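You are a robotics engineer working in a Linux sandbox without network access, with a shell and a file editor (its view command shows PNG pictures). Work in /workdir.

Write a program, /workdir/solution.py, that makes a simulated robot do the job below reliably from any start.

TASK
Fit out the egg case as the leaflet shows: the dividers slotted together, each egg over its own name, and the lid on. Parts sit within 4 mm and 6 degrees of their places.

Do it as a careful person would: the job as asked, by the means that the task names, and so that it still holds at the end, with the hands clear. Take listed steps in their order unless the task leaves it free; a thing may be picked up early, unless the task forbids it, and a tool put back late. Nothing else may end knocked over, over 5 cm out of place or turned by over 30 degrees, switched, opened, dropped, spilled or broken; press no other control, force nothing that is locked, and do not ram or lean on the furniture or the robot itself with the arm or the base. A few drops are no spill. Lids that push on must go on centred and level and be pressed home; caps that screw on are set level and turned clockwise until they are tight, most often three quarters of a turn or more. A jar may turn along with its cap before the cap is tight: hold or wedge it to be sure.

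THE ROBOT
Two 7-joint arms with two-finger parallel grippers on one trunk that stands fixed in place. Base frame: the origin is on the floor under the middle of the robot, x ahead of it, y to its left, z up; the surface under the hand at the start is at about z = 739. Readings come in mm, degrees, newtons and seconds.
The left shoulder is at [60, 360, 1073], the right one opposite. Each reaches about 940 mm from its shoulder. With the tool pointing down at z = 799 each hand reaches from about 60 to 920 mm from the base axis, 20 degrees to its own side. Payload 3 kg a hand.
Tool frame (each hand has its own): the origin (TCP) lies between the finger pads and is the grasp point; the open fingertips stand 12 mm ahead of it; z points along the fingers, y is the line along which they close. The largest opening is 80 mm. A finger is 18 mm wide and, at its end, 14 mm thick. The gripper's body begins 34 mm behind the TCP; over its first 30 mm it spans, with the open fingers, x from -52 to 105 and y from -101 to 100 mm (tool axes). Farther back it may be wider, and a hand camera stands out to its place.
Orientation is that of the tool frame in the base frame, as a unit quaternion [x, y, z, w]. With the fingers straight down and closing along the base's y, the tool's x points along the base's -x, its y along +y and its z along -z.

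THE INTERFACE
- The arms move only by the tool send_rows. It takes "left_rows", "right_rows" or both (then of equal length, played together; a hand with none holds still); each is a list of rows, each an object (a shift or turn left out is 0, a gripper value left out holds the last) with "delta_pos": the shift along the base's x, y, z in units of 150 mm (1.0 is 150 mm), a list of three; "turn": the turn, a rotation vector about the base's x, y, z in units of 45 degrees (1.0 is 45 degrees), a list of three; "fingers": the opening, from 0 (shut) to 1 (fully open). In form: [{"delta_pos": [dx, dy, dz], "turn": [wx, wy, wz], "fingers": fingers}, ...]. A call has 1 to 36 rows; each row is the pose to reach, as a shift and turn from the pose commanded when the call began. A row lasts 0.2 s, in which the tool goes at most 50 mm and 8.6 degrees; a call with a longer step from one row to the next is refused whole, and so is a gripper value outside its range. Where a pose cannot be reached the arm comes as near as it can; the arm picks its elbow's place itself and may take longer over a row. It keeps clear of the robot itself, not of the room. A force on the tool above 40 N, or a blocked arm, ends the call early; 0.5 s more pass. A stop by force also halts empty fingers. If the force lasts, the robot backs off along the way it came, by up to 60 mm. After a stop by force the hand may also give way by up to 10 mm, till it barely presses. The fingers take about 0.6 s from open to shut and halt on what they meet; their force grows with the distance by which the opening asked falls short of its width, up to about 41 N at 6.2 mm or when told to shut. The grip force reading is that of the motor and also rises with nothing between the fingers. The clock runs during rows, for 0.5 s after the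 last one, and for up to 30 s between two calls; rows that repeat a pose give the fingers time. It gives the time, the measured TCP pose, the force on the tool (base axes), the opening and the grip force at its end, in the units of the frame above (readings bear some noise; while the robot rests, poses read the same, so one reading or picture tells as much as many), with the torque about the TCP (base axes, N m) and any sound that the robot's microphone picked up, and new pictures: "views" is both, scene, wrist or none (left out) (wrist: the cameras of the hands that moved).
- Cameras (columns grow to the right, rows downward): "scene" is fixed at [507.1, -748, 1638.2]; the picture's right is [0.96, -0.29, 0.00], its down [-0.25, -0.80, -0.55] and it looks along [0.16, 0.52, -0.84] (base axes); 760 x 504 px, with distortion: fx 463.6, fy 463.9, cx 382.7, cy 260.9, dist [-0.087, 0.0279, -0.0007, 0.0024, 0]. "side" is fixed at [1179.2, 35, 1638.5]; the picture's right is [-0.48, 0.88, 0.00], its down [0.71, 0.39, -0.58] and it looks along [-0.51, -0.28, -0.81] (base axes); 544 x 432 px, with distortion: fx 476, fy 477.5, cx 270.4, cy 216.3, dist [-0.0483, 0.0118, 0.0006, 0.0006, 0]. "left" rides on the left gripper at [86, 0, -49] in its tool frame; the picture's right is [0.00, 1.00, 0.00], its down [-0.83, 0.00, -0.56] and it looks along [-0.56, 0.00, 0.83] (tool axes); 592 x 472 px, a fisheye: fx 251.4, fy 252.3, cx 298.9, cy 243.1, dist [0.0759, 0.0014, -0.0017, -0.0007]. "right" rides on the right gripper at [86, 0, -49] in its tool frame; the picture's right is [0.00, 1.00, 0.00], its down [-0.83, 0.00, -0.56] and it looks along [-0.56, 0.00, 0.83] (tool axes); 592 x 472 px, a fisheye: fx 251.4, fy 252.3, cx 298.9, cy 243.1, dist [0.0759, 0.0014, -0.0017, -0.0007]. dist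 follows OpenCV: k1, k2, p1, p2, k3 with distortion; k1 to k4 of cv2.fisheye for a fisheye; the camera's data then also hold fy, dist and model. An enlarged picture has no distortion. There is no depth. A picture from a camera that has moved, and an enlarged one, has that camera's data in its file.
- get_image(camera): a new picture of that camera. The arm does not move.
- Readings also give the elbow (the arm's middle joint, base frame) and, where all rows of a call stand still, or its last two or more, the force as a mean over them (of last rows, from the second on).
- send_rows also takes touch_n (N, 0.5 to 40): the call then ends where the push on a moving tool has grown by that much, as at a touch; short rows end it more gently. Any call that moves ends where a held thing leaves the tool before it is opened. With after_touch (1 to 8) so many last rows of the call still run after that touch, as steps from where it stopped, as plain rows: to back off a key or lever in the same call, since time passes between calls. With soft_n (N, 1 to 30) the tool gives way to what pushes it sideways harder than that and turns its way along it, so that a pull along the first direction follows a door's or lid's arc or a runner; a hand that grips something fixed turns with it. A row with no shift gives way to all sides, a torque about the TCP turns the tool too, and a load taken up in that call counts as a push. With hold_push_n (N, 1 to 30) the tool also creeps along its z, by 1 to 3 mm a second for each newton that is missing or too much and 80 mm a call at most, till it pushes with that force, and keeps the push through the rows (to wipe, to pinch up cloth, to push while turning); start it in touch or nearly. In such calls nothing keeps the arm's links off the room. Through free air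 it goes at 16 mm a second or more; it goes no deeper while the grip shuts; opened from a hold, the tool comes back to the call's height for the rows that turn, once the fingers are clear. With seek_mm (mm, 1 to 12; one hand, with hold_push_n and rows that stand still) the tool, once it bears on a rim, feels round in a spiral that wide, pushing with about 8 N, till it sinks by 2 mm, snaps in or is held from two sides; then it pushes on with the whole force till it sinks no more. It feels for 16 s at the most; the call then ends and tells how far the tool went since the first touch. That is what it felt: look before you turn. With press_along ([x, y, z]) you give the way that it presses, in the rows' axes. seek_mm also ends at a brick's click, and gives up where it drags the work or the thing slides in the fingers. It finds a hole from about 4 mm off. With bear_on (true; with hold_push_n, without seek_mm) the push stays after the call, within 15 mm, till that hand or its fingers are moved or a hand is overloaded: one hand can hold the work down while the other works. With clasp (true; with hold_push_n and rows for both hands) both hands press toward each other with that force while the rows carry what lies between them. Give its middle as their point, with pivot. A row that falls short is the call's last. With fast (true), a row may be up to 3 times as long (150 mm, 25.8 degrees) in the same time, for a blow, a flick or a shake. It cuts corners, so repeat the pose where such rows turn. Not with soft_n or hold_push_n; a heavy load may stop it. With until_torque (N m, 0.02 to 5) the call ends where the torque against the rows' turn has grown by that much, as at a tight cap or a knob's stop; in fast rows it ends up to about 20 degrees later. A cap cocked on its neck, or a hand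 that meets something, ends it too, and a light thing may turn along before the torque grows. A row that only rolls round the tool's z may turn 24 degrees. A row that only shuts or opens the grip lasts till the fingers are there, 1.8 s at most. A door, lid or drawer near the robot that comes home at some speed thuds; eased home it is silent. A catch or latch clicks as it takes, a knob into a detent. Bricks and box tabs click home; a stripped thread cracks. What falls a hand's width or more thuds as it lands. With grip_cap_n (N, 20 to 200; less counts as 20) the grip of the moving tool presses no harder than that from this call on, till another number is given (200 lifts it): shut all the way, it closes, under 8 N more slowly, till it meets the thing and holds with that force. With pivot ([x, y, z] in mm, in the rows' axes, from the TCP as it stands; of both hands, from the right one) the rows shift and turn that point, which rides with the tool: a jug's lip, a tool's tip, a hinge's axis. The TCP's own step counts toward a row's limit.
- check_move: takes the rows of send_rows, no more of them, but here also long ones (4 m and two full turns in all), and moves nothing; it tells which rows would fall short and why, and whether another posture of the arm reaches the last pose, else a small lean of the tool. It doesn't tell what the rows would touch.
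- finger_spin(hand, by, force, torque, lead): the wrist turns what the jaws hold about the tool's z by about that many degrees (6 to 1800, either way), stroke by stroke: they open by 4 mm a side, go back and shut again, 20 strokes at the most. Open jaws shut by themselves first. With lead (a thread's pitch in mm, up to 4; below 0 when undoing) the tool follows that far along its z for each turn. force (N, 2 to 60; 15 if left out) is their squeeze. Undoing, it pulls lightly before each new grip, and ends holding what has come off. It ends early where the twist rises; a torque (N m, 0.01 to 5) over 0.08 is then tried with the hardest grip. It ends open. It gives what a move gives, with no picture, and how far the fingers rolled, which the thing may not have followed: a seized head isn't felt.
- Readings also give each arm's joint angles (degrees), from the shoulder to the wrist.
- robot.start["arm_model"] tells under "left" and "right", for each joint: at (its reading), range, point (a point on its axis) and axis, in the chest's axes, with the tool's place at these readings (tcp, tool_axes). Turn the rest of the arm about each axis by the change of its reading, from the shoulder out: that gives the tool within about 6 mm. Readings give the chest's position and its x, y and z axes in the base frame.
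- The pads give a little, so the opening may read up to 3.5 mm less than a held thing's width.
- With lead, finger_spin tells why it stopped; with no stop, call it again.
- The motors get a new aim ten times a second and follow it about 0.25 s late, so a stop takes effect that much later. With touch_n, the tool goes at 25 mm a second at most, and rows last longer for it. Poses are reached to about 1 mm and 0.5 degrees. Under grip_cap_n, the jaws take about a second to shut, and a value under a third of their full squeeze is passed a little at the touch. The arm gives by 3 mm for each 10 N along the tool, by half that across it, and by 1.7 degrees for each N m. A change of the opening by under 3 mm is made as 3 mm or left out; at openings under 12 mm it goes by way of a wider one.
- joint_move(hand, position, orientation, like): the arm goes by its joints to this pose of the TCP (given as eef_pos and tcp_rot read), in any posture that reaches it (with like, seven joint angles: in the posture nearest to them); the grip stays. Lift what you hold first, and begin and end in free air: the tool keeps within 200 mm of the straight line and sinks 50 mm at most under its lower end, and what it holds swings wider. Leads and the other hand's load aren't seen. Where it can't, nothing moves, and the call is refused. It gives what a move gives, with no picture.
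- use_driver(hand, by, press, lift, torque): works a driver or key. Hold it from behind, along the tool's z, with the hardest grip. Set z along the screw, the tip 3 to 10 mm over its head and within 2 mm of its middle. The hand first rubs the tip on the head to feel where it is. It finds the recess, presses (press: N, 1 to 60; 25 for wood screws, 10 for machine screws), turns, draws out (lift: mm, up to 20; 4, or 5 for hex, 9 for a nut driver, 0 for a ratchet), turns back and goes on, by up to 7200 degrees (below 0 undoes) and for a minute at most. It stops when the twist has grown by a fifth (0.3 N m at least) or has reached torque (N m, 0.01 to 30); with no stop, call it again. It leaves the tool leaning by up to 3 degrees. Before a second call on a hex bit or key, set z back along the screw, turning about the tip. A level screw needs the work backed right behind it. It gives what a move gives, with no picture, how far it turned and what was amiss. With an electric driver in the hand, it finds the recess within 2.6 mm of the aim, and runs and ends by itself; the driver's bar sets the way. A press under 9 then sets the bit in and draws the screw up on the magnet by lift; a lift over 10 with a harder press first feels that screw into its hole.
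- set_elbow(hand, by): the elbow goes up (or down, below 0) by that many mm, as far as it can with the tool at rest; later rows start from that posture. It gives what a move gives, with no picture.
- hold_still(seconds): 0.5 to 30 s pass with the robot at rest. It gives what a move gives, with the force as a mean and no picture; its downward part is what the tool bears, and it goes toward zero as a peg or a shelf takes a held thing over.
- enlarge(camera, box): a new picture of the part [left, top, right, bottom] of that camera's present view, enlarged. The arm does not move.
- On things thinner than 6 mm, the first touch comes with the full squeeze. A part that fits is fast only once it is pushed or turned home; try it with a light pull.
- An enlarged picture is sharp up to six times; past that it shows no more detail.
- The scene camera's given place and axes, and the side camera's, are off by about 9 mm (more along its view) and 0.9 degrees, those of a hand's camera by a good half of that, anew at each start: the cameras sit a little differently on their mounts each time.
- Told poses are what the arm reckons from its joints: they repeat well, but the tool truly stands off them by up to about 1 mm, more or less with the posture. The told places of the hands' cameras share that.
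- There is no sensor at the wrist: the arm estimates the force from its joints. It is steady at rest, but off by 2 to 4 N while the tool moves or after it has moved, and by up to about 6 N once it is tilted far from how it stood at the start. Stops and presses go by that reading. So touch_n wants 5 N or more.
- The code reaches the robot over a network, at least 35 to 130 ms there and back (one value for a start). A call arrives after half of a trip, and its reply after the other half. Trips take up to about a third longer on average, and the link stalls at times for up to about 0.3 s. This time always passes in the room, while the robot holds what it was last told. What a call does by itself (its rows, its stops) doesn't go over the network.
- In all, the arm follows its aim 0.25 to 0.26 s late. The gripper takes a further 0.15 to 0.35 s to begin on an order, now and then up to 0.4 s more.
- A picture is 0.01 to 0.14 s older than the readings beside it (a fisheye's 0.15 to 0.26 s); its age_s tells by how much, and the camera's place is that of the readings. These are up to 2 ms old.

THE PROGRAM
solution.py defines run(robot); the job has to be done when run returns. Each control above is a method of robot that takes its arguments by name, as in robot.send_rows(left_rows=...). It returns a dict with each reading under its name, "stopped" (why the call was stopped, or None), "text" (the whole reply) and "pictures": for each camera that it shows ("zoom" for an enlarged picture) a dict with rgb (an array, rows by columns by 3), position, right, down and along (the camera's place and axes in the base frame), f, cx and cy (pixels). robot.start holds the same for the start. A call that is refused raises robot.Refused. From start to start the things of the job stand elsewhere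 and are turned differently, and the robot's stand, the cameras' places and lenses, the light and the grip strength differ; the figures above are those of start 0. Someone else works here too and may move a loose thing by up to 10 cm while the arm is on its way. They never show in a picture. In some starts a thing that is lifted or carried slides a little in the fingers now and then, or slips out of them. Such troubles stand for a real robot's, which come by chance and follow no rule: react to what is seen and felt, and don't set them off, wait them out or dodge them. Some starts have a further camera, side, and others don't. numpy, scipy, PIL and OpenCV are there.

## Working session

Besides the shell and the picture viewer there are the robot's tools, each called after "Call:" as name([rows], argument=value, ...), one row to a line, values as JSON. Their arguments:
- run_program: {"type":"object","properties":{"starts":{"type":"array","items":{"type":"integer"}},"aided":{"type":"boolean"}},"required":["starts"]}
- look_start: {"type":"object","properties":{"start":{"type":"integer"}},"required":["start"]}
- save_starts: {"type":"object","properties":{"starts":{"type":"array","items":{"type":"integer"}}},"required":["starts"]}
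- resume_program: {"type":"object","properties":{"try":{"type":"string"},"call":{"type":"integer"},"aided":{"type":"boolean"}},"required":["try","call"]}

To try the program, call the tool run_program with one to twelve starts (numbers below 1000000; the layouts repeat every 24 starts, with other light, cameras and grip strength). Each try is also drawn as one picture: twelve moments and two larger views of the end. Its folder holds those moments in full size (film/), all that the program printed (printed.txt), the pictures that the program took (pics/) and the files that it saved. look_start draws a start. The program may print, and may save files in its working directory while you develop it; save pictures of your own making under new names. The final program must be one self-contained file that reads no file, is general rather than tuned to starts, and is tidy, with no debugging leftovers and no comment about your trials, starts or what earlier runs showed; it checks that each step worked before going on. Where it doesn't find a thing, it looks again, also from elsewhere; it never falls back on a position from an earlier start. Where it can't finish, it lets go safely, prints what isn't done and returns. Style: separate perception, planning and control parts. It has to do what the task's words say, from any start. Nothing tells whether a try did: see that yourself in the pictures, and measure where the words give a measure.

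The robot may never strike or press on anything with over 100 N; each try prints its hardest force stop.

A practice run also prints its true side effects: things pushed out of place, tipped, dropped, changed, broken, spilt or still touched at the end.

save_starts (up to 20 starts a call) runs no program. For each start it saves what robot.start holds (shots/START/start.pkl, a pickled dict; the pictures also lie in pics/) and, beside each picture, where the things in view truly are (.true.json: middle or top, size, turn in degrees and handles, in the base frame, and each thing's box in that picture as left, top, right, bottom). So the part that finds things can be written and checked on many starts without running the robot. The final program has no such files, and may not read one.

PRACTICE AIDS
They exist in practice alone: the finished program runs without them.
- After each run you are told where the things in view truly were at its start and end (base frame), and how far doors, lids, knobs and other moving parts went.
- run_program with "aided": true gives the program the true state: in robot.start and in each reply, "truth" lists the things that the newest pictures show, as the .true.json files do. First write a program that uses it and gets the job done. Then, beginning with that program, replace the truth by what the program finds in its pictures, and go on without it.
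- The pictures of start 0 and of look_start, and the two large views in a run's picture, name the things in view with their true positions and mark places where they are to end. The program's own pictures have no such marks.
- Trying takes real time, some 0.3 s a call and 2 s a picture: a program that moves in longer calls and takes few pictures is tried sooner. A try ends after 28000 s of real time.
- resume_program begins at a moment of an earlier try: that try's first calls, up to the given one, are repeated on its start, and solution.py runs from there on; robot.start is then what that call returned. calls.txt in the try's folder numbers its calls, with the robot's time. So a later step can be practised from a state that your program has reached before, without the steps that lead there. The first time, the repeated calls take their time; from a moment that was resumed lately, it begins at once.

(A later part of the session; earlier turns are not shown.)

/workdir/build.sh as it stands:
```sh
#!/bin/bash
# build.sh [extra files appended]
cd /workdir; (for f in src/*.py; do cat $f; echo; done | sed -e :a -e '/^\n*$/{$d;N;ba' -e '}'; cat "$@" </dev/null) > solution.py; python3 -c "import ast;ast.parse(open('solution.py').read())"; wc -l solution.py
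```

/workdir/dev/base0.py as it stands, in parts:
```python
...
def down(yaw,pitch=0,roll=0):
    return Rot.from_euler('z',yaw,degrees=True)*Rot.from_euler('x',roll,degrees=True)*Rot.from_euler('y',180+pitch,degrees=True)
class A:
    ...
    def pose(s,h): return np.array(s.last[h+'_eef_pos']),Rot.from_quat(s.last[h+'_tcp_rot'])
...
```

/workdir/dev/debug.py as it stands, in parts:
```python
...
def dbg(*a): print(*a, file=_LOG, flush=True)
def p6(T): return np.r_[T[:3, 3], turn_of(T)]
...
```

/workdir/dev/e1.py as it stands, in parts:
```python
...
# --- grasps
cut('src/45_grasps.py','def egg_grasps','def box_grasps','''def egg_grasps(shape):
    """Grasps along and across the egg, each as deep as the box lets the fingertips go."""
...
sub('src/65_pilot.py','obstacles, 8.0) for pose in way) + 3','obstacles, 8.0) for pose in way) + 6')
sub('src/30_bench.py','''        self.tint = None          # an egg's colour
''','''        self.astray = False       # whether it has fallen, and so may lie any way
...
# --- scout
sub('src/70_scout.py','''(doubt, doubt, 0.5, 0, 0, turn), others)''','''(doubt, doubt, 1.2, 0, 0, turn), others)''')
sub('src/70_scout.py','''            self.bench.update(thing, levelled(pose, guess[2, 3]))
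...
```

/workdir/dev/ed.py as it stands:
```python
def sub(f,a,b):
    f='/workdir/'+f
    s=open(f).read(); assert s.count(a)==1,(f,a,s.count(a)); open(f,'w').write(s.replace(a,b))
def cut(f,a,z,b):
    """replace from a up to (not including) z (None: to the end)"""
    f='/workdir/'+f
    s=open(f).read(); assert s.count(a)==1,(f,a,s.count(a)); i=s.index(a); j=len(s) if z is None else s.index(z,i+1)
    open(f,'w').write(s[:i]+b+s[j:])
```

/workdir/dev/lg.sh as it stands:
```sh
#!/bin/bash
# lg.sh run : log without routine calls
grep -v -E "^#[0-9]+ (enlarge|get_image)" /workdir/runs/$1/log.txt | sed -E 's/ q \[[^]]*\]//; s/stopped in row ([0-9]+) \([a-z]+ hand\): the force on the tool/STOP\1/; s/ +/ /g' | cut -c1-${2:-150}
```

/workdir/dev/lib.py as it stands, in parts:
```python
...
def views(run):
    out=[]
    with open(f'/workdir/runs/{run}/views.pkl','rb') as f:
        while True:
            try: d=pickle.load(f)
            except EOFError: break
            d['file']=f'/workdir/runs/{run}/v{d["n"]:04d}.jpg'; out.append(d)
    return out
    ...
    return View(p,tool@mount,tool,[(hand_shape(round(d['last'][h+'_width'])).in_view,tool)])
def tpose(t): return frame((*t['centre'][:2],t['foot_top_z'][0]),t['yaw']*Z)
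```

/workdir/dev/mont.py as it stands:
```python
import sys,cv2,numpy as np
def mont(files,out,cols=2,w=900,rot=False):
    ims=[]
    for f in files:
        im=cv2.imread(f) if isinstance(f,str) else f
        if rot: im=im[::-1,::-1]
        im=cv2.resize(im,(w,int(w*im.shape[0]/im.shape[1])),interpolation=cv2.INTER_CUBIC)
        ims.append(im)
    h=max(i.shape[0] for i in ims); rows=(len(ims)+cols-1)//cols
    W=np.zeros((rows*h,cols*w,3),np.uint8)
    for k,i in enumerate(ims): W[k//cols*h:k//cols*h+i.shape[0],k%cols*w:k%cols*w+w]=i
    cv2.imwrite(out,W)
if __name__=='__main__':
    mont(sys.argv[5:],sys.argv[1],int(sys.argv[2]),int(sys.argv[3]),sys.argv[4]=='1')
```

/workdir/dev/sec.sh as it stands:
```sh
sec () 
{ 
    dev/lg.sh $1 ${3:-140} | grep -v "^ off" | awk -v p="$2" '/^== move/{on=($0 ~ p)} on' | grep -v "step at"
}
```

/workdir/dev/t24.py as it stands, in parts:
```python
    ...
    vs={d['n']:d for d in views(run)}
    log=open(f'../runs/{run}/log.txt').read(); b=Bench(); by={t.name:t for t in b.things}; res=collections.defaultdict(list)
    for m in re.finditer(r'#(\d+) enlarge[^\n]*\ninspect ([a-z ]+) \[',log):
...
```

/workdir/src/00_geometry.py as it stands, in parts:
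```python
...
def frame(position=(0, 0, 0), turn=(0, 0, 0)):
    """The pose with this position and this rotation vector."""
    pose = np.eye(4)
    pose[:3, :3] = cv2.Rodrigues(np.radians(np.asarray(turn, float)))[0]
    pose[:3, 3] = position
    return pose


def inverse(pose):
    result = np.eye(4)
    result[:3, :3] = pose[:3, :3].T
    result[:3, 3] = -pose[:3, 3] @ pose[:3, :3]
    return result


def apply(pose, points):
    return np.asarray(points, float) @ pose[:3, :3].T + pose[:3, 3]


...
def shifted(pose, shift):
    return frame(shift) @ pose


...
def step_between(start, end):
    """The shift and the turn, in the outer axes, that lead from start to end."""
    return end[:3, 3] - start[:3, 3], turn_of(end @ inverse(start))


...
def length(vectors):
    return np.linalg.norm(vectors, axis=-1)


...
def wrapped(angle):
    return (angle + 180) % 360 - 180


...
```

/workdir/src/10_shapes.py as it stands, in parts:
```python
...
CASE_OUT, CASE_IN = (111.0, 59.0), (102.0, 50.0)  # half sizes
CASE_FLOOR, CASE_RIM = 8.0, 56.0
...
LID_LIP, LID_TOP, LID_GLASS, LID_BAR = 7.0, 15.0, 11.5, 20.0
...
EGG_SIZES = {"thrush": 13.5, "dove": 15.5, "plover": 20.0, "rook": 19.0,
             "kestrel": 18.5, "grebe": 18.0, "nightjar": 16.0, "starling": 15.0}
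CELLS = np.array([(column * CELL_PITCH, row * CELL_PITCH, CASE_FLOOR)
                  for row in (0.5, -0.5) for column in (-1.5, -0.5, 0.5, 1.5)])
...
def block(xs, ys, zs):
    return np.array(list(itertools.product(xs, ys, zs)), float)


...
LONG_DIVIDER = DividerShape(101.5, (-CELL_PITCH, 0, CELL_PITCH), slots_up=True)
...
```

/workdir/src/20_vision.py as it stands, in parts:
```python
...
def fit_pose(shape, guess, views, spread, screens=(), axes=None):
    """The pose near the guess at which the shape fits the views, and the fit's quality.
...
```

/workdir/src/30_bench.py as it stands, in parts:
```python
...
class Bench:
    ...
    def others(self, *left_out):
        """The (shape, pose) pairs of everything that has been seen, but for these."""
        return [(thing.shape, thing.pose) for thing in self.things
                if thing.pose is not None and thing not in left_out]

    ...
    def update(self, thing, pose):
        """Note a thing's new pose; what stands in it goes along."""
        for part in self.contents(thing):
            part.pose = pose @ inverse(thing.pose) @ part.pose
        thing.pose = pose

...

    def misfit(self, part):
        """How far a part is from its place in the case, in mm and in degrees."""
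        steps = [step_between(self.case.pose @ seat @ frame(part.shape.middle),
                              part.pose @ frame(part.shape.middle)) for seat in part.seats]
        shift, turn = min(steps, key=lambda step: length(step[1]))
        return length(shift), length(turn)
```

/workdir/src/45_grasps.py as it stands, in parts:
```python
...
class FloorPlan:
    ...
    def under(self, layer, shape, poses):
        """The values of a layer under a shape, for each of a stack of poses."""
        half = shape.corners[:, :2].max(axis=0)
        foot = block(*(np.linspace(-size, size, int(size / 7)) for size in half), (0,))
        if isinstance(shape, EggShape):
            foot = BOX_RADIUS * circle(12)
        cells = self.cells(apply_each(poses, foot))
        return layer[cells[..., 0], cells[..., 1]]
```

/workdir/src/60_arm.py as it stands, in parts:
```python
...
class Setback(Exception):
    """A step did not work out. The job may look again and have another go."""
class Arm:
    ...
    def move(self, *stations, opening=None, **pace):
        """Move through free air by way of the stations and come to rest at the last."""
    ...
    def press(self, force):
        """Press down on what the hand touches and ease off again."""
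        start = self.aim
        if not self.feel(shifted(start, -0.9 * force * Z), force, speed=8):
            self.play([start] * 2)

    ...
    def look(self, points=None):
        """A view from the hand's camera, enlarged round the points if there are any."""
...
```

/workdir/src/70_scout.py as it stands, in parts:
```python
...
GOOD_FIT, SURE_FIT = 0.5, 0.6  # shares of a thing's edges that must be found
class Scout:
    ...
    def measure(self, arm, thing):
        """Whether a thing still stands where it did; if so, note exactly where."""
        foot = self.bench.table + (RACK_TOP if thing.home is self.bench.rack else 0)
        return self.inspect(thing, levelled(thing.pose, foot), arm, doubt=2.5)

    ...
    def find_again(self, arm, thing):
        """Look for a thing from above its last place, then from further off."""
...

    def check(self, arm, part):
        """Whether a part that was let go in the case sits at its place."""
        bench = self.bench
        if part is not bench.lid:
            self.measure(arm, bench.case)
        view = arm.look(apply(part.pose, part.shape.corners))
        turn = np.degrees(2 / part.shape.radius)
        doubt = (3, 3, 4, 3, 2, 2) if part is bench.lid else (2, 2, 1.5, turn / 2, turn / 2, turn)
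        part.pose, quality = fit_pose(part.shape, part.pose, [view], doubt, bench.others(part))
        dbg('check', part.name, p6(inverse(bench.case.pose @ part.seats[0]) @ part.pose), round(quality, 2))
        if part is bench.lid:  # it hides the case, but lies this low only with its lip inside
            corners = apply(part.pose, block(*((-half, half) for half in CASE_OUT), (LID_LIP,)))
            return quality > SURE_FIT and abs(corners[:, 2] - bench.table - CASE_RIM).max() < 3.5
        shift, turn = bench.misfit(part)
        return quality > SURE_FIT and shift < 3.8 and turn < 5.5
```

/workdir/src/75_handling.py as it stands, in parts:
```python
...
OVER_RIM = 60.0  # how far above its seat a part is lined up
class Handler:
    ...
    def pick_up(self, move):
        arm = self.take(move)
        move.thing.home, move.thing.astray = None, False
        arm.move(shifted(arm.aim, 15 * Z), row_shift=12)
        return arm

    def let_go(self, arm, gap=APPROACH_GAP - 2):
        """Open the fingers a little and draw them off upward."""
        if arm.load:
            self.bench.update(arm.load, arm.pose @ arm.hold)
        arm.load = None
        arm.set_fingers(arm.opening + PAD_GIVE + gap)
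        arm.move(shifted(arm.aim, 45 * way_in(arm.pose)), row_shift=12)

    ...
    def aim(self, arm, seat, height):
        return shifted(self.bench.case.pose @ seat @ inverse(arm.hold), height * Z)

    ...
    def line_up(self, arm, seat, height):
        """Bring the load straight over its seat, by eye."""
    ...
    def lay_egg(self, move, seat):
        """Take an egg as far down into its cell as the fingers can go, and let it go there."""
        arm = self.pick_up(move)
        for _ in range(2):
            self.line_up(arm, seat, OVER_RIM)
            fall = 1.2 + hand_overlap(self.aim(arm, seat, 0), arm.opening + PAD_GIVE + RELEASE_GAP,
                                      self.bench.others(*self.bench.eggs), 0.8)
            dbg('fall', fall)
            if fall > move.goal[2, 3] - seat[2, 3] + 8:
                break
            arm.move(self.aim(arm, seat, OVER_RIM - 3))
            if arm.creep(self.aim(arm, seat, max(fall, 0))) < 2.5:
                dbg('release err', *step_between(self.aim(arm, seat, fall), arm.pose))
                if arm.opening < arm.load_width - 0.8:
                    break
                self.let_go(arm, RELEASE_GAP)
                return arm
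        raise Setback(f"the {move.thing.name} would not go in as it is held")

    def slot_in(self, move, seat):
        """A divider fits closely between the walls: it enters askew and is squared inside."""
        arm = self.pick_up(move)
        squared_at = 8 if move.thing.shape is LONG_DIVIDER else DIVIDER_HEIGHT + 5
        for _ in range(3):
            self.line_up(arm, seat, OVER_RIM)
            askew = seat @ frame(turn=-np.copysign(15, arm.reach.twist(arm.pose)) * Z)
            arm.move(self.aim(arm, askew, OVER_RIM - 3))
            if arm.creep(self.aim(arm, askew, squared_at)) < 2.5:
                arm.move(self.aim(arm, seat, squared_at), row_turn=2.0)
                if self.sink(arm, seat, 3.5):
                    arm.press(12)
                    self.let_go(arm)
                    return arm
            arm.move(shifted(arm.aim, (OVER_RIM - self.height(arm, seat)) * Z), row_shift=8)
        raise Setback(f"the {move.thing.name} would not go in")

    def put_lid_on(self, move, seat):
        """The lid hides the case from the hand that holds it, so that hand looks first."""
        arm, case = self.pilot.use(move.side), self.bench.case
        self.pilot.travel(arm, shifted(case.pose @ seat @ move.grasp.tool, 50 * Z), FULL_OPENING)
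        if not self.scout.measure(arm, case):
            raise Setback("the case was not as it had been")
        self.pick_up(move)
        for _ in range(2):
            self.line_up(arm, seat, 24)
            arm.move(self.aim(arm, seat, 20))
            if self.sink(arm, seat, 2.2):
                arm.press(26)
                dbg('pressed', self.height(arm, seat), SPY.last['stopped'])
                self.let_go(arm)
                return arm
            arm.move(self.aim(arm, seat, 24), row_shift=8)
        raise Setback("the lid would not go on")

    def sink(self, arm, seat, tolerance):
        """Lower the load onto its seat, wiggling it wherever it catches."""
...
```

Call:
run_program(starts=[1,6,8,19,16,22], aided=true)

```text
start 1: the program ran to its end; ended at 134 s after 78 calls; force stops 0; side effects: none; picture: runs/014_start1/film.png
truly, at the start (base frame, mm): egg case middle [809.0, 87.0, 775.0], turned -75.0 degrees; long divider middle [781.0, -186.0, 767.0], turned -78.0 degrees; short divider middle [663.0, -211.0, 767.0], turned -78.0 degrees; short divider middle [702.0, -203.0, 767.0], turned -78.0 degrees; short divider middle [741.0, -194.0, 767.0], turned -78.0 degrees; boxed thrush egg middle [680.0, 151.0, 762.0], turned -75.0 degrees; boxed dove egg middle [899.0, 257.0, 764.0], turned -86.0 degrees; boxed plover egg middle [576.0, 350.0, 767.0], turned -77.0 degrees; boxed rook egg middle [763.0, 237.0, 766.0], turned -75.0 degrees; boxed kestrel egg middle [798.0, 336.0, 766.0], turned -90.0 degrees; boxed grebe egg middle [614.0, 263.0, 765.0], turned -67.0 degrees; boxed nightjar egg middle [726.0, 482.0, 764.0], turned -70.0 degrees; boxed starling egg middle [564.0, 424.0, 763.0], turned -100.0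 degrees; glazed lid middle [911.0, -212.0, 764.0], turned -90.0 degrees; divider rack middle [722.0, -198.0, 755.0], turned -78.0 degrees
truly, at the end (base frame, mm): egg case middle [713.0, 40.0, 775.0], turned -132.0 degrees; long divider middle [714.0, 41.0, 767.0], turned -127.0 degrees; short divider middle [663.0, -211.0, 767.0], turned -78.0 degrees; short divider middle [702.0, -203.0, 767.0], turned -78.0 degrees; short divider middle [741.0, -194.0, 767.0], turned -78.0 degrees; boxed thrush egg middle [680.0, 151.0, 762.0], turned -75.0 degrees; boxed dove egg middle [899.0, 257.0, 764.0], turned -86.0 degrees; boxed plover egg middle [576.0, 350.0, 767.0], turned -77.0 degrees; boxed rook egg middle [763.0, 237.0, 766.0], turned -75.0 degrees; boxed kestrel egg middle [798.0, 336.0, 766.0], turned -90.0 degrees; boxed grebe egg middle [614.0, 263.0, 765.0], turned -67.0 degrees; boxed nightjar egg middle [726.0, 482.0, 764.0], turned -70.0 degrees; boxed starling egg middle [564.0, 424.0, 763.0], turned -100.0 degrees; glazed lid middle [911.0, -212.0, 764.0], turned -90.0 degrees; divider rack middle [722.0, -198.0, 755.0], turned -78.0 degrees; egg case leaflet middle [1113.0, 71.0, 879.0], turned -70.0 degrees
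Setback: the long divider does not sit at its place.
aborted

start 6: the program crashed; ended at 274 s after 131 calls; force stops 0; side effects: eg cross1 is still touched; picture: runs/014_start6/film.png
truly, at the start (base frame, mm): egg case middle [726.0, 124.0, 760.0], turned -94.0 degrees; long divider middle [779.0, -125.0, 752.0], turned -66.0 degrees; short divider middle [669.0, -173.0, 752.0], turned -66.0 degrees; short divider middle [705.0, -157.0, 752.0], turned -66.0 degrees; short divider middle [742.0, -141.0, 752.0], turned -66.0 degrees; boxed thrush egg middle [702.0, 313.0, 747.0], turned -73.0 degrees; boxed dove egg middle [790.0, 339.0, 749.0], turned -101.0 degrees; boxed plover egg middle [599.0, 351.0, 752.0], turned -76.0 degrees; boxed rook egg middle [663.0, 380.0, 751.0], turned -77.0 degrees; boxed kestrel egg middle [787.0, 423.0, 751.0], turned -37.0 degrees; boxed grebe egg middle [586.0, 267.0, 751.0], turned -55.0 degrees; boxed nightjar egg middle [647.0, 464.0, 749.0], turned -30.0 degrees; boxed starling egg middle [520.0, 464.0, 748.0], turned -72.0 degrees; glazed lid middle [927.0, -173.0, 749.0], turned -77.0 degrees
truly, at the end (base frame, mm): egg case middle [632.0, 89.0, 760.0], turned -73.0 degrees; long divider middle [633.0, 90.0, 752.0], turned -80.0 degrees; short divider middle [668.0, -173.0, 752.0], turned -66.0 degrees; short divider middle [617.0, 139.0, 811.0], turned -163.0 degrees; short divider middle [633.0, 90.0, 752.0], turned -169.0 degrees; boxed thrush egg middle [702.0, 313.0, 747.0], turned -73.0 degrees; boxed dove egg middle [790.0, 339.0, 749.0], turned -101.0 degrees; boxed plover egg middle [599.0, 351.0, 752.0], turned -76.0 degrees; boxed rook egg middle [663.0, 380.0, 751.0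], turned -77.0 degrees; boxed kestrel egg middle [787.0, 423.0, 751.0], turned -37.0 degrees; boxed grebe egg middle [586.0, 267.0, 751.0], turned -55.0 degrees; boxed nightjar egg middle [647.0, 464.0, 749.0], turned -30.0 degrees; boxed starling egg middle [520.0, 464.0, 748.0], turned -72.0 degrees; glazed lid middle [927.0, -173.0, 749.0], turned -77.0 degrees; divider rack middle [724.0, -149.0, 740.0], turned -66.0 degrees
Setback: the left short divider would not go in.
Traceback (most recent call last):
  File "solution.py", line 1966, in run
    try: _run(_Spy(robot))
         ~~~~^^^^^^^^^^^^^
  File "solution.py", line 1910, in run
    Job(robot).run()
    ~~~~~~~~~~~~~~^^
  File "solution.py", line 1898, in run
    self.complete(part)
    ~~~~~~~~~~~~~^^^^^^
  File "solution.py", line 1881, in complete
    self.clear_hands()
    ~~~~~~~~~~~~~~~~^^
  File "solution.py", line 1867, in clear_hands
    spot = self.planner.resting_place(arm.load, arm.side, grasp)
  File "solution.py", line 1173, in resting_place
    room = plan.under(plan.room, thing.shape, spots).min(axis=1)
           ~~~~~~~~~~^^^^^^^^^^^^^^^^^^^^^^^^^^^^^^^
  File "solution.py", line 1058, in under
    cells = self.cells(apply_each(poses, foot))
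                       ~~~~~~~~~~^^^^^^^^^^^^^
  File "solution.py", line 47, in apply_each
    return points @ poses[..., :3, :3].swapaxes(-1, -2) + poses[..., None, :3, 3]
           ~~~~~~~^~~~~~~~~~~~~~~~~~~~~~~~~~~~~~~~~~~~~
ValueError: matmul: Input operand 1 has a mismatch in its core dimension 0, with gufunc signature (n?,k),(k,m?)->(n?,m?) (size 3 is different from 0)

start 8: the program ran to its end; ended at 95 s after 59 calls; force stops 0; side effects: none; picture: runs/014_start8/film.png
truly, at the start (base frame, mm): egg case middle [733.0, 149.0, 778.0], turned -81.0 degrees; long divider middle [743.0, -105.0, 770.0], turned -78.0 degrees; short divider middle [625.0, -129.0, 770.0], turned -78.0 degrees; short divider middle [664.0, -121.0, 770.0], turned -78.0 degrees; short divider middle [704.0, -113.0, 770.0], turned -78.0 degrees; boxed thrush egg middle [592.0, 209.0, 765.0], turned -61.0 degrees; boxed dove egg middle [853.0, 271.0, 767.0], turned -86.0 degrees; boxed plover egg middle [551.0, 405.0, 770.0], turned -32.0 degrees; boxed rook egg middle [656.0, 336.0, 769.0], turned -90.0 degrees; boxed kestrel egg middle [739.0, 379.0, 769.0], turned -30.0 degrees; boxed grebe egg middle [541.0, 279.0, 769.0], turned -49.0 degrees; boxed nightjar egg middle [754.0, 552.0, 767.0], turned -86.0 degrees; boxed starling egg middle [495.0, 499.0, 766.0], turned -86.0 degrees; glazed lid middle [866.0, -80.0, 767.0], turned -74.0 degrees; divider rack middle [684.0, -117.0, 758.0], turned -78.0 degrees
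truly, at the end (base frame, mm): egg case middle [734.0, 148.0, 778.0], turned -85.0 degrees; long divider middle [734.0, 148.0, 770.0], turned -81.0 degrees; short divider middle [625.0, -129.0, 770.0], turned -78.0 degrees; short divider middle [664.0, -121.0, 770.0], turned -78.0 degrees; short divider middle [703.0, -113.0, 770.0], turned -78.0 degrees; boxed thrush egg middle [592.0, 209.0, 765.0], turned -61.0 degrees; boxed dove egg middle [853.0, 271.0, 767.0], turned -86.0 degrees; boxed plover egg middle [551.0, 405.0, 770.0], turned -32.0 degrees; boxed rook egg middle [656.0, 336.0, 769.0], turned -90.0 degrees; boxed kestrel egg middle [739.0, 379.0, 769.0], turned -30.0 degrees; boxed grebe egg middle [541.0, 279.0, 769.0], turned -49.0 degrees; boxed nightjar egg middle [754.0, 552.0, 767.0], turned -86.0 degrees; boxed starling egg middle [495.0, 499.0, 766.0], turned -86.0 degrees; glazed lid middle [866.0, -80.0, 767.0], turned -74.0 degrees; egg case leaflet middle [1045.0, 126.0, 882.0], turned -81.0 degrees; divider rack middle [684.0, -117.0, 758.0], turned -78.0 degrees
Setback: the long divider does not sit at its place.
aborted

start 19: the program crashed; ended at 259 s after 130 calls; force stops 0; side effects: eg cross1 is still touched; picture: runs/014_start19/film.png
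truly, at the start (base frame, mm): egg case middle [797.0, 123.0, 762.0], turned -99.0 degrees; long divider middle [820.0, -134.0, 754.0], turned -77.0 degrees; short divider middle [703.0, -160.0, 754.0], turned -77.0 degrees; short divider middle [742.0, -151.0, 754.0], turned -77.0 degrees; short divider middle [781.0, -142.0, 754.0], turned -77.0 degrees; boxed thrush egg middle [675.0, 313.0, 749.0], turned -37.0 degrees; boxed dove egg middle [765.0, 346.0, 751.0], turned -99.0 degrees; boxed plover egg middle [547.0, 381.0, 754.0], turned -38.0 degrees; boxed rook egg middle [681.0, 445.0, 753.0], turned -59.0 degrees; boxed kestrel egg middle [824.0, 418.0, 753.0], turned -48.0 degrees; boxed grebe egg middle [634.0, 223.0, 753.0], turned -76.0 degrees; boxed nightjar egg middle [744.0, 512.0, 751.0], turned -47.0 degrees; boxed starling egg middle [566.0, 489.0, 751.0], turned -56.0 degrees; glazed lid middle [926.0, -150.0, 751.0], turned -77.0 degrees
truly, at the end (base frame, mm): egg case middle [664.0, 65.0, 762.0], turned -68.0 degrees; long divider middle [665.0, 66.0, 754.0], turned -75.0 degrees; short divider middle [703.0, -160.0, 754.0], turned -77.0 degrees; short divider middle [645.0, 114.0, 812.0], turned -159.0 degrees; short divider middle [665.0, 66.0, 754.0], turned -163.0 degrees; boxed thrush egg middle [675.0, 313.0, 749.0], turned -37.0 degrees; boxed dove egg middle [765.0, 346.0, 751.0], turned -99.0 degrees; boxed plover egg middle [547.0, 381.0, 754.0], turned -38.0 degrees; boxed rook egg middle [681.0, 445.0, 753.0], turned -59.0 degrees; boxed kestrel egg middle [824.0, 418.0, 753.0], turned -48.0 degrees; boxed grebe egg middle [634.0, 223.0, 753.0], turned -76.0 degrees; boxed nightjar egg middle [744.0, 512.0, 751.0], turned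 -47.0 degrees; boxed starling egg middle [566.0, 489.0, 751.0], turned -56.0 degrees; glazed lid middle [926.0, -150.0, 751.0], turned -77.0 degrees; divider rack middle [762.0, -147.0, 742.0], turned -77.0 degrees; egg case leaflet middle [1047.0, 146.0, 867.0], turned -80.0 degrees
Setback: the left short divider would not go in.
Traceback (most recent call last):
  File "solution.py", line 1966, in run
    try: _run(_Spy(robot))
         ~~~~^^^^^^^^^^^^^
  File "solution.py", line 1910, in run
    Job(robot).run()
    ~~~~~~~~~~~~~~^^
  File "solution.py", line 1898, in run
    self.complete(part)
    ~~~~~~~~~~~~~^^^^^^
  File "solution.py", line 1881, in complete
    self.clear_hands()
    ~~~~~~~~~~~~~~~~^^
  File "solution.py", line 1867, in clear_hands
    spot = self.planner.resting_place(arm.load, arm.side, grasp)
  File "solution.py", line 1173, in resting_place
    room = plan.under(plan.room, thing.shape, spots).min(axis=1)
           ~~~~~~~~~~^^^^^^^^^^^^^^^^^^^^^^^^^^^^^^^
  File "solution.py", line 1058, in under
    cells = self.cells(apply_each(poses, foot))
                       ~~~~~~~~~~^^^^^^^^^^^^^
  File "solution.py", line 47, in apply_each
    return points @ poses[..., :3, :3].swapaxes(-1, -2) + poses[..., None, :3, 3]
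           ~~~~~~~^~~~~~~~~~~~~~~~~~~~~~~~~~~~~~~~~~~~~
ValueError: matmul: Input operand 1 has a mismatch in its core dimension 0, with gufunc signature (n?,k),(k,m?)->(n?,m?) (size 3 is different from 0)

start 16: the program ran to its end; ended at 133 s after 96 calls; force stops 0; side effects: none; picture: runs/014_start16/film.png
truly, at the start (base frame, mm): egg case middle [798.0, -168.0, 761.0], turned -119.0 degrees; long divider middle [670.0, -498.0, 753.0], turned -119.0 degrees; short divider middle [565.0, -440.0, 753.0], turned -119.0 degrees; short divider middle [600.0, -459.0, 753.0], turned -119.0 degrees; short divider middle [635.0, -478.0, 753.0], turned -119.0 degrees; boxed thrush egg middle [657.0, -16.0, 749.0], turned -62.0 degrees; boxed dove egg middle [860.0, 27.0, 750.0], turned -123.0 degrees; boxed plover egg middle [665.0, 157.0, 754.0], turned -69.0 degrees; boxed rook egg middle [777.0, 63.0, 753.0], turned -71.0 degrees; boxed kestrel egg middle [860.0, 143.0, 752.0], turned -63.0 degrees; boxed grebe egg middle [643.0, 59.0, 752.0], turned -99.0 degrees; boxed nightjar egg middle [835.0, 252.0, 751.0], turned -82.0 degrees; boxed starling egg middle [714.0, 252.0, 750.0], turned -75.0 degrees; glazed lid middle [836.0, -478.0, 750.0], turned -115.0 degrees; divider rack middle [618.0, -469.0, 742.0], turned -119.0 degrees
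truly, at the end (base frame, mm): egg case middle [690.0, -141.0, 761.0], turned -149.0 degrees; long divider middle [690.0, -141.0, 753.0], turned -145.0 degrees; short divider middle [565.0, -440.0, 753.0], turned -119.0 degrees; short divider middle [600.0, -459.0, 753.0], turned -119.0 degrees; short divider middle [635.0, -478.0, 753.0], turned -119.0 degrees; boxed thrush egg middle [657.0, -16.0, 749.0], turned -62.0 degrees; boxed dove egg middle [860.0, 27.0, 750.0], turned -123.0 degrees; boxed plover egg middle [665.0, 157.0, 754.0], turned -69.0 degrees; boxed rook egg middle [777.0, 63.0, 753.0], turned -71.0 degrees; boxed kestrel egg middle [860.0, 143.0, 752.0], turned -63.0 degrees; boxed grebe egg middle [643.0, 59.0, 752.0], turned -99.0 degrees; boxed nightjar egg middle [835.0, 252.0, 751.0], turned -82.0 degrees; boxed starling egg middle [714.0, 252.0, 750.0], turned -75.0 degrees; glazed lid middle [836.0, -478.0, 750.0], turned -115.0 degrees; egg case leaflet middle [1032.0, -111.0, 866.0], turned -95.0 degrees; divider rack middle [618.0, -469.0, 742.0], turned -119.0 degrees
Setback: the long divider does not sit at its place.
aborted

start 22: the program crashed; ended at 287 s after 158 calls; force stops 0; side effects: eg cross1 is still touched; picture: runs/014_start22/film.png
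truly, at the start (base frame, mm): egg case middle [820.0, -147.0, 778.0], turned -86.0 degrees; long divider middle [718.0, -416.0, 770.0], turned -100.0 degrees; short divider middle [600.0, -395.0, 770.0], turned -100.0 degrees; short divider middle [639.0, -402.0, 770.0], turned -100.0 degrees; short divider middle [679.0, -409.0, 770.0], turned -100.0 degrees; boxed thrush egg middle [690.0, 2.0, 765.0], turned -108.0 degrees; boxed dove egg middle [860.0, 61.0, 767.0], turned -129.0 degrees; boxed plover egg middle [713.0, 168.0, 770.0], turned -89.0 degrees; boxed rook egg middle [786.0, 151.0, 769.0], turned -130.0 degrees; boxed kestrel egg middle [869.0, 157.0, 769.0], turned -69.0 degrees; boxed grebe egg middle [673.0, 73.0, 769.0], turned -108.0 degrees; boxed nightjar egg middle [805.0, 249.0, 767.0], turned -60.0 degrees; boxed starling egg middle [704.0, 238.0, 766.0], turned -105.0 degrees; glazed lid middle [839.0, -399.0, 767.0], turned -98.0 degrees; divider rack middle [659.0, -406.0, 758.0], turned -100.0 degrees
truly, at the end (base frame, mm): egg case middle [676.0, -160.0, 778.0], turned -100.0 degrees; long divider middle [677.0, -159.0, 770.0], turned -107.0 degrees; short divider middle [599.0, -395.0, 770.0], turned -100.0 degrees; short divider middle [685.0, -109.0, 829.0], turned 170.0 degrees; short divider middle [677.0, -159.0, 770.0], turned 166.0 degrees; boxed thrush egg middle [690.0, 2.0, 765.0], turned -108.0 degrees; boxed dove egg middle [860.0, 61.0, 767.0], turned -129.0 degrees; boxed plover egg middle [713.0, 168.0, 770.0], turned -89.0 degrees; boxed rook egg middle [786.0, 151.0, 769.0], turned -130.0 degrees; boxed kestrel egg middle [869.0, 157.0, 769.0], turned -69.0 degrees; boxed grebe egg middle [673.0, 73.0,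 769.0], turned -108.0 degrees; boxed nightjar egg middle [805.0, 249.0, 767.0], turned -60.0 degrees; boxed starling egg middle [704.0, 238.0, 766.0], turned -105.0 degrees; glazed lid middle [839.0, -399.0, 767.0], turned -98.0 degrees; divider rack middle [658.0, -405.0, 758.0], turned -100.0 degrees
Setback: the case was not as it had been.
Setback: the left short divider would not go in.
Traceback (most recent call last):
  File "solution.py", line 1966, in run
    try: _run(_Spy(robot))
         ~~~~^^^^^^^^^^^^^
  File "solution.py", line 1910, in run
    Job(robot).run()
    ~~~~~~~~~~~~~~^^
  File "solution.py", line 1898, in run
    self.complete(part)
    ~~~~~~~~~~~~~^^^^^^
  File "solution.py", line 1881, in complete
    self.clear_hands()
    ~~~~~~~~~~~~~~~~^^
  File "solution.py", line 1867, in clear_hands
    spot = self.planner.resting_place(arm.load, arm.side, grasp)
  File "solution.py", line 1173, in resting_place
    room = plan.under(plan.room, thing.shape, spots).min(axis=1)
           ~~~~~~~~~~^^^^^^^^^^^^^^^^^^^^^^^^^^^^^^^
  File "solution.py", line 1058, in under
    cells = self.cells(apply_each(poses, foot))
                       ~~~~~~~~~~^^^^^^^^^^^^^
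  File "solution.py", line 47, in apply_each
    return points @ poses[..., :3, :3].swapaxes(-1, -2) + poses[..., None, :3, 3]
           ~~~~~~~^~~~~~~~~~~~~~~~~~~~~~~~~~~~~~~~~~~~~
ValueError: matmul: Input operand 1 has a mismatch in its core dimension 0, with gufunc signature (n?,k),(k,m?)->(n?,m?) (size 3 is different from 0)
```

```bash
cd /workdir && for s in 6 1; do dev/lg.sh 014_start$s 110 | awk '/== move long/{on=1} on' | grep -E "inspect case|check|hold long|sunk" | head -9; done; grep -h "^inspect case" runs/012_start*/log.txt | awk '{print $NF}' | sort -n | awk '{a[NR]=$1} END{for(i=1;i<=40;i++) printf "%s ",a[i]; print NR}'; grep -h "^inspect.*divider" runs/012_start*/log.txt | awk '{print $NF}' | sort -n | tr '\n' ' '; dev/lg.sh 014_start22 120 | awk '/== move case/{on=1} /== move long/{on=0} on' | grep -v -E "^ off|^#" | head -30
```

```text
hold long divider [-0.1 -0.06 -0.64 -0. -0.39 -0.11] 0.80 [ 0.69 -0.07 -1.55 -0. -0.35 -0.11] 0.81
inspect case [-0.33 0.38 0.12 0. 0. 0.05] 0.84
sunk True -0.69 [0.37 0.05 0. ] [ 0.22 -0.09 0.29]
inspect case [ 0.12 0.4 -0. 0. 0. 3.95] 0.82
check long divider [ 0.23 -0.04 -0.53 0.06 0.44 -4.44] 0.86
inspect case [-0.01 0.01 -0.28 0. 0. -0.07] 0.9
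sunk True 11.15 [-0.02 -0.13 0. ] [-0.06 0.16 0.28]
sunk True 0.65 [0.48 0.17 0. ] [ 0.21 -0.15 0.16]
inspect case [ 0.12 0.28 -0.14 0. 0. 0.05] 0.89
hold long divider [ 0. -0.09 -0.75 0. -0.53 -0.04] 0.79 [ 2.04 -0.07 -2.13 0. 0.36 -0.04] 0.81
inspect case [-0.79 0.06 0.44 0. 0. 0.53] 0.8
sunk True -0.1 [0.19 0.43 0. ] [ 0.18 0.14 -0.29]
inspect case [-0.17 -0.01 0.79 0. 0. -3.25] 0.79
check long divider [-0.26 3.84 -0.72 0.11 -0. -0.57] 0.34
0.0 0.0 0.0 0.0 0.0 0.22 0.25 0.57 0.58 0.59 0.6 0.62 0.65 0.65 0.67 0.67 0.67 0.67 0.68 0.69 0.69 0.7 0.71 0.72 0.72 0.73 0.74 0.74 0.75 0.75 0.75 0.75 0.75 0.75 0.75 0.75 0.76 0.76 0.76 0.77 302
0.7 0.71 0.71 0.73 0.75 0.76 0.76 0.76 0.77 0.77 0.77 0.78 0.78 0.78 0.8 0.81 0.82 0.82 0.83 0.84 0.85 0.85 0.87 0.87 0.87 0.87 0.87 0.89 0.89 0.89 0.89 0.9 0.9 0.91 0.91 0.92 0.92 0.92 0.93 0.94 0.94 0.94 0.95 0.95 0.95 0.96 0.97 == move case right False [ 0. -54.5 53. 0. -0. 180. ] [ 663.6 -170.25 749.25 -0. -0. -94.65]
inspect case [ 5.17 -1.58 -0.14 0. 0. -0.26] 0.19
SETBACK the case was not as it had been
None
inspect case [-0.95 3.28 -0.11 0. 0. 0.41] 0.14
inspect long divider [ 0.49 0.16 -0.65 0. 0. -0.02] 0.74
inspect middle short divider [ 0.02 -0.51 1.13 0. 0. 0. ] 0.77
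inspect left short divider [ 0.12 -0.35 1.09 0. 0. -0. ] 0.78
inspect right short divider [ 0.24 -0.19 0.97 0. 0. -0. ] 0.73
inspect dove egg [-0.28 -1.48 0.48 0. 0. -0.08] 0.83
inspect plover egg [-0.69 -0.33 0.04 0. 0. 0.05] 0.75
inspect thrush egg [-0.21 0.52 1.33 0. 0. 0.79] 0.82
inspect rook egg [-0.15 -1.27 0.79 0. 0. -0.05] 0.79
inspect nightjar egg [-0.75 -0.13 0.18 0. 0. 0.13] 0.8
inspect grebe egg [-0.92 -0.73 0.62 0. 0. 0.01] 0.83
inspect starling egg [-0.48 -0.56 0.35 0. 0. -0.13] 0.87
inspect kestrel egg [-0.93 -0.37 0.29 0. 0. -0. ] 0.83
inspect lid [ 0.56 0.11 -0.63 0. 0. -0.01] 0.83
inspect case [ 0.29 0.52 -0.75 0. 0. 0.51] 0.13
inspect case [-1.42 0.92 -0.97 0. 0. -0.99] 0.88
== step at call 67
== move case right False [106.5 0. 53. 23.51 23.51 -87.75] [ 668.76 -158.49 749.25 -0. -0. -102.99]
inspect case [ 0.49 -0.53 -0.76 0. 0. -0.12] 0.81
grasp err [ 0.33 -0.16 0.01] [-0.13 -0.16 0.05]
inspect case [-0.08 3.79 -0.88 0. 0. 0.25] 0.76
== step at call 78
```

```bash
cd /workdir/dev && python3 - <<'P'
from ed import *
cut('src/75_handling.py','    def slot_in','    def put_lid_on','''    def slot_in(self, move, seat):
        arm = self.pick_up(move)
        for _ in range(3):
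            self.line_up(arm, seat, OVER_RIM)
            if move.thing.shape is LONG_DIVIDER:
                self.dip_in(arm, seat)
            else:
                arm.move(self.aim(arm, seat, OVER_RIM - 5))
            if self.sink(arm, seat, 3.5):
                arm.press(12)
                self.let_go(arm)
                return arm
            arm.move(self.aim(arm, seat, OVER_RIM), row_shift=8)
        raise Setback(f"the {move.thing.name} would not go in")

    def dip_in(self, arm, seat):
        """Get the long divider past the rim, where it fits too closely to go straight in.

        One end dips in first and keeps to its wall, nudging the case along, while
        the other end comes down.
        """
        case, edge = self.bench.case, frame((-CASE_IN[0], 0, CASE_RIM))

        def station(push, depth, tilt):
            level = shifted(seat, (CASE_RIM - CASE_FLOOR - depth) * Z)
            return case.pose @ edge @ frame(-push * X, -tilt * Y) @ inverse(edge) @ level

        stations = [station(-3, -6, 5), station(-3, 7, 5), station(1.5, 7, 5), station(3.5, 7, 0)]
        arm.move(*(each @ inverse(arm.hold) for each in stations), row_shift=3, row_turn=1)
        self.bench.update(case, case.pose @ frame(-3 * X))

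''')
sub('src/45_grasps.py','int(size / 7))','2 + int(size / 8))')
cut('src/70_scout.py','    def check(self',None,'''    def check(self, arm, part):
        """Whether a part that was let go in the case sits at its place."""
        bench = self.bench
        if part is not bench.lid and not self.measure(arm, bench.case):
            self.find_again(arm, bench.case)
        view = arm.look(apply(part.pose, part.shape.corners))
        turn = np.degrees(2 / part.shape.radius)
        doubt = (3, 3, 4, 3, 2, 2) if part is bench.lid else (2, 2, 1.5, turn / 2, turn / 2, turn)
        part.pose, quality = fit_pose(part.shape, part.pose, [view], doubt, bench.others(part))
        dbg('check', part.name, p6(inverse(bench.case.pose @ part.seats[0]) @ part.pose), round(quality, 2))
        return quality > SURE_FIT and bench.is_seated(part)
''')
cut('src/30_bench.py','    def misfit',None,'''    def is_seated(self, part):
        """Whether a part's pose is near enough to its place in the case."""
        if part is self.lid:  # it hides the case, but lies this low only with its lip inside
            corners = apply(part.pose, block(*((-half, half) for half in CASE_OUT), (LID_LIP,)))
            return abs(corners[:, 2] - self.case.pose[2, 3] - CASE_RIM).max() < 3.5
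        steps = [step_between(self.case.pose @ seat @ frame(part.shape.middle),
                              part.pose @ frame(part.shape.middle)) for seat in part.seats]
        shift, turn = min(steps, key=lambda step: length(step[1]))
        if part.shape is LONG_DIVIDER and length(shift[:2]) + abs(turn[2]) > 2.0:
            return False  # the short ones would miss its slots
        return length(shift) < 3.8 and length(turn) < 5.5
''')
P
cd .. && ./build.sh dev/debug.py; . dev/sec.sh; sec 012_start3 dove 130 | tail -14; cd dev; python3 - <<'P'
from lib import *
last=None
for d in views('012_start3'):
    T=d['truth']; c=[t for t in T if t['name']=='egg case']
    if not c or d['n']<100: continue
    r=[int(wrapped(2*(t['yaw']-c[0]['yaw']-90))/2) for t in T if t['name']=='short divider']
    if r!=last: print(d['n'],r,end='; ')
    last=r
P
```

```text
1987 solution.py
#124 218.2 l 1 [870.0, 120.9, 763.9] F [-0.7, -2.7, 0.3] w 30.0 
#125 219.8 l 5 [870.1, 121.1, 779.2] F [-0.2, -0.9, 0.4] w 30.0 
#126 223.5 l 15 [787.1, -74.7, 829.3] F [-2.2, -1.3, -0.2] w 30.0 
hold dove egg [ 0.01 -0.08 -0.06 -0.14 -0.02 -0.48] 0.92 [ 0.02 -0.08 -0.06 -0.14 -0.02 -0.48] 0.92
inspect case [-0.72 -0.07 0.33 0. 0. -0.07] 0.75
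miss [-0.73 -0.73 -0.54] [-0.75 0.29 0.52]
#129 225.2 l 4 [788.3, -73.9, 826.9] F [-1.4, -1.5, 1.1] w 30.0 
fall 8.949213036506062
#130 228.0 l 11 {'touch_n': 6.0} [788.7, -74.1, 780.9] F [0.0, -1.1, -0.5] w 30.0 
release err [ 0.87 -0.13 0.11] [ 0.03 -0.1 0.06]
#131 229.4 l 1 [788.6, -74.2, 780.9] F [-1.1, -1.4, -0.3] w 34.0 
#132 231.4 l 7 [787.8, -73.9, 826.1] F [-1.5, -1.9, -0.6] w 34.0 
inspect case [-0.21 -0.01 0.25 0. 0. 0. ] 0.74
check dove egg [ 0.15 0.37 0.09 -0.09 -0.49 -0.13] 0.8
100 [-83, 1, 1]; 109 [0, 1, 1]; 151 [0, 6, 1]; 167 [0, 5, 1]; 
```

Call:
run_program(starts=[6,8], aided=true)

```text
start 6: the program ran to its end; ended at 488 s after 267 calls; force stops 0; side effects: none; picture: runs/015_start6/film.png
truly, at the start (base frame, mm): egg case middle [726.0, 124.0, 760.0], turned -94.0 degrees; long divider middle [779.0, -125.0, 752.0], turned -66.0 degrees; short divider middle [669.0, -173.0, 752.0], turned -66.0 degrees; short divider middle [705.0, -157.0, 752.0], turned -66.0 degrees; short divider middle [742.0, -141.0, 752.0], turned -66.0 degrees; boxed thrush egg middle [702.0, 313.0, 747.0], turned -73.0 degrees; boxed dove egg middle [790.0, 339.0, 749.0], turned -101.0 degrees; boxed plover egg middle [599.0, 351.0, 752.0], turned -76.0 degrees; boxed rook egg middle [663.0, 380.0, 751.0], turned -77.0 degrees; boxed kestrel egg middle [787.0, 423.0, 751.0], turned -37.0 degrees; boxed grebe egg middle [586.0, 267.0, 751.0], turned -55.0 degrees; boxed nightjar egg middle [647.0, 464.0, 749.0], turned -30.0 degrees; boxed starling egg middle [520.0, 464.0, 748.0], turned -72.0 degrees; glazed lid middle [927.0, -173.0, 749.0], turned -77.0 degrees
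truly, at the end (base frame, mm): egg case middle [630.0, 93.0, 760.0], turned -76.0 degrees; long divider middle [630.0, 93.0, 752.0], turned -76.0 degrees; short divider middle [642.0, 43.0, 752.0], turned -166.0 degrees; short divider middle [617.0, 144.0, 752.0], turned -166.0 degrees; short divider middle [630.0, 93.0, 752.0], turned -166.0 degrees; boxed thrush egg middle [636.0, 176.0, 755.0], turned -77.0 degrees; boxed dove egg middle [650.0, 125.0, 757.0], turned -76.0 degrees; boxed plover egg middle [661.0, 74.0, 760.0], turned -76.0 degrees; boxed rook egg middle [671.0, 24.0, 759.0], turned -78.0 degrees; boxed kestrel egg middle [586.0, 163.0, 759.0], turned -78.0 degrees; boxed grebe egg middle [599.0, 111.0, 759.0], turned -76.0 degrees; boxed nightjar egg middle [612.0, 62.0, 757.0], turned -77.0 degrees; boxed starling egg middle [623.0, 13.0, 756.0], turned -78.0 degrees; glazed lid middle [631.0, 92.0, 798.0], turned -76.0 degrees
The egg case is fitted out.

start 8: the program ran to its end; ended at 434 s after 254 calls; force stops 0; side effects: none; picture: runs/015_start8/film.png
truly, at the start (base frame, mm): egg case middle [733.0, 149.0, 778.0], turned -81.0 degrees; long divider middle [743.0, -105.0, 770.0], turned -78.0 degrees; short divider middle [625.0, -129.0, 770.0], turned -78.0 degrees; short divider middle [664.0, -121.0, 770.0], turned -78.0 degrees; short divider middle [704.0, -113.0, 770.0], turned -78.0 degrees; boxed thrush egg middle [592.0, 209.0, 765.0], turned -61.0 degrees; boxed dove egg middle [853.0, 271.0, 767.0], turned -86.0 degrees; boxed plover egg middle [551.0, 405.0, 770.0], turned -32.0 degrees; boxed rook egg middle [656.0, 336.0, 769.0], turned -90.0 degrees; boxed kestrel egg middle [739.0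, 379.0, 769.0], turned -30.0 degrees; boxed grebe egg middle [541.0, 279.0, 769.0], turned -49.0 degrees; boxed nightjar egg middle [754.0, 552.0, 767.0], turned -86.0 degrees; boxed starling egg middle [495.0, 499.0, 766.0], turned -86.0 degrees; glazed lid middle [866.0, -80.0, 767.0], turned -74.0 degrees; divider rack middle [684.0, -117.0, 758.0], turned -78.0 degrees
truly, at the end (base frame, mm): egg case middle [703.0, 157.0, 778.0], turned -81.0 degrees; long divider middle [703.0, 157.0, 770.0], turned -81.0 degrees; short divider middle [711.0, 106.0, 770.0], turned 9.0 degrees; short divider middle [694.0, 208.0, 770.0], turned 9.0 degrees; short divider middle [703.0, 157.0, 770.0], turned 9.0 degrees; boxed thrush egg middle [717.0, 237.0, 773.0], turned -82.0 degrees; boxed dove egg middle [724.0, 187.0, 775.0], turned -81.0 degrees; boxed plover egg middle [732.0, 135.0, 778.0], turned -81.0 degrees; boxed rook egg middle [739.0, 85.0, 777.0], turned -83.0 degrees; boxed kestrel egg middle [666.0, 231.0, 777.0], turned -83.0 degrees; boxed grebe egg middle [672.0, 179.0, 777.0], turned -83.0 degrees; boxed nightjar egg middle [681.0, 126.0, 775.0], turned -82.0 degrees; boxed starling egg middle [689.0, 77.0, 774.0], turned -82.0 degrees; glazed lid middle [703.0, 156.0, 816.0], turned -81.0 degrees
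The egg case is fitted out.
```

```bash
cd /workdir/dev && python3 - <<'P'
from ed import *
sub('src/75_handling.py','''                if arm.opening < arm.load_width - 0.8:
                    break
''','''                if arm.stopped:  # fingers that bear on a divider would drag it as they open
                    arm.move(shifted(arm.aim, 1.5 * Z))
                if arm.opening < arm.load_width - 0.8:
                    break
''')
P
cat > score.py <<'P'
# aided runs: worst true errors at the last picture, and what the log tells
from lib import *
import sys,re
for run in sys.argv[1:]:
    run=run.split('/')[-1]; vs=views(run); log=open(f'../runs/{run}/log.txt').read(); msg=''
    T=vs[-1]['truth']
    if T:
        c=[t for t in T if t['name']=='egg case']; errs=[]
        for t in T if c else ():
            p=apply(inverse(tpose(c[0])),t['centre']); p[2]=t['foot_top_z'][0]-c[0]['foot_top_z'][0]; yaw=t['yaw']-c[0]['yaw']; n=t['name']
            if 'boxed' in n: n=n.split()[1]; s=CELLS[list(EGG_SIZES).index(n)]; yaw=wrapped(yaw)
            elif n=='long divider': s=8*Z; yaw=wrapped(2*yaw)/2
            elif n=='short divider': s=np.array((np.clip(np.rint(p[0]/52),-1,1)*52,0,8)); yaw=wrapped(2*yaw-180)/2
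            elif 'lid' in n: s=49*Z; yaw=wrapped(yaw)
            else: continue
            errs.append((length(p-s),np.hypot(yaw,t['tilt']),n))
        if errs:
            a=max(errs); b=max(errs,key=lambda e:e[1])
            msg=f"{'OK ' if len(errs)==13 and a[0]<4 and b[1]<6 else 'BAD'} {a[0]:.1f}mm({a[2][:6]}) {b[1]:.0f}deg({b[2][:6]})"
    slides=[]
    for m in re.finditer(r'hold ([a-z ]+) \[([^]]*)\] ([0-9.]+) \[([^]]*)\] ([0-9.]+)',log):
        if float(m[5])>float(m[3])+.05: v=np.array(m[4].split(),float); slides.append(f'{m[1][:4]}({v[0]:.0f},{v[2]:.0f},{v[4]:.0f})')
    print(run,msg,'wiggles',log.count('WIGGLE'),'slides',*slides,'|','; '.join(re.findall(r'SETBACK the (.*)',log)))
P
python3 score.py 015_start{6,8}; cd ..; ./build.sh dev/debug.py
```

```text
015_start6 OK  3.1mm(rook) 2deg(rook) wiggles 6 slides | 
015_start8 OK  2.1mm(rook) 2deg(rook) wiggles 1 slides long(-0,0,2) | 
1989 solution.py
```

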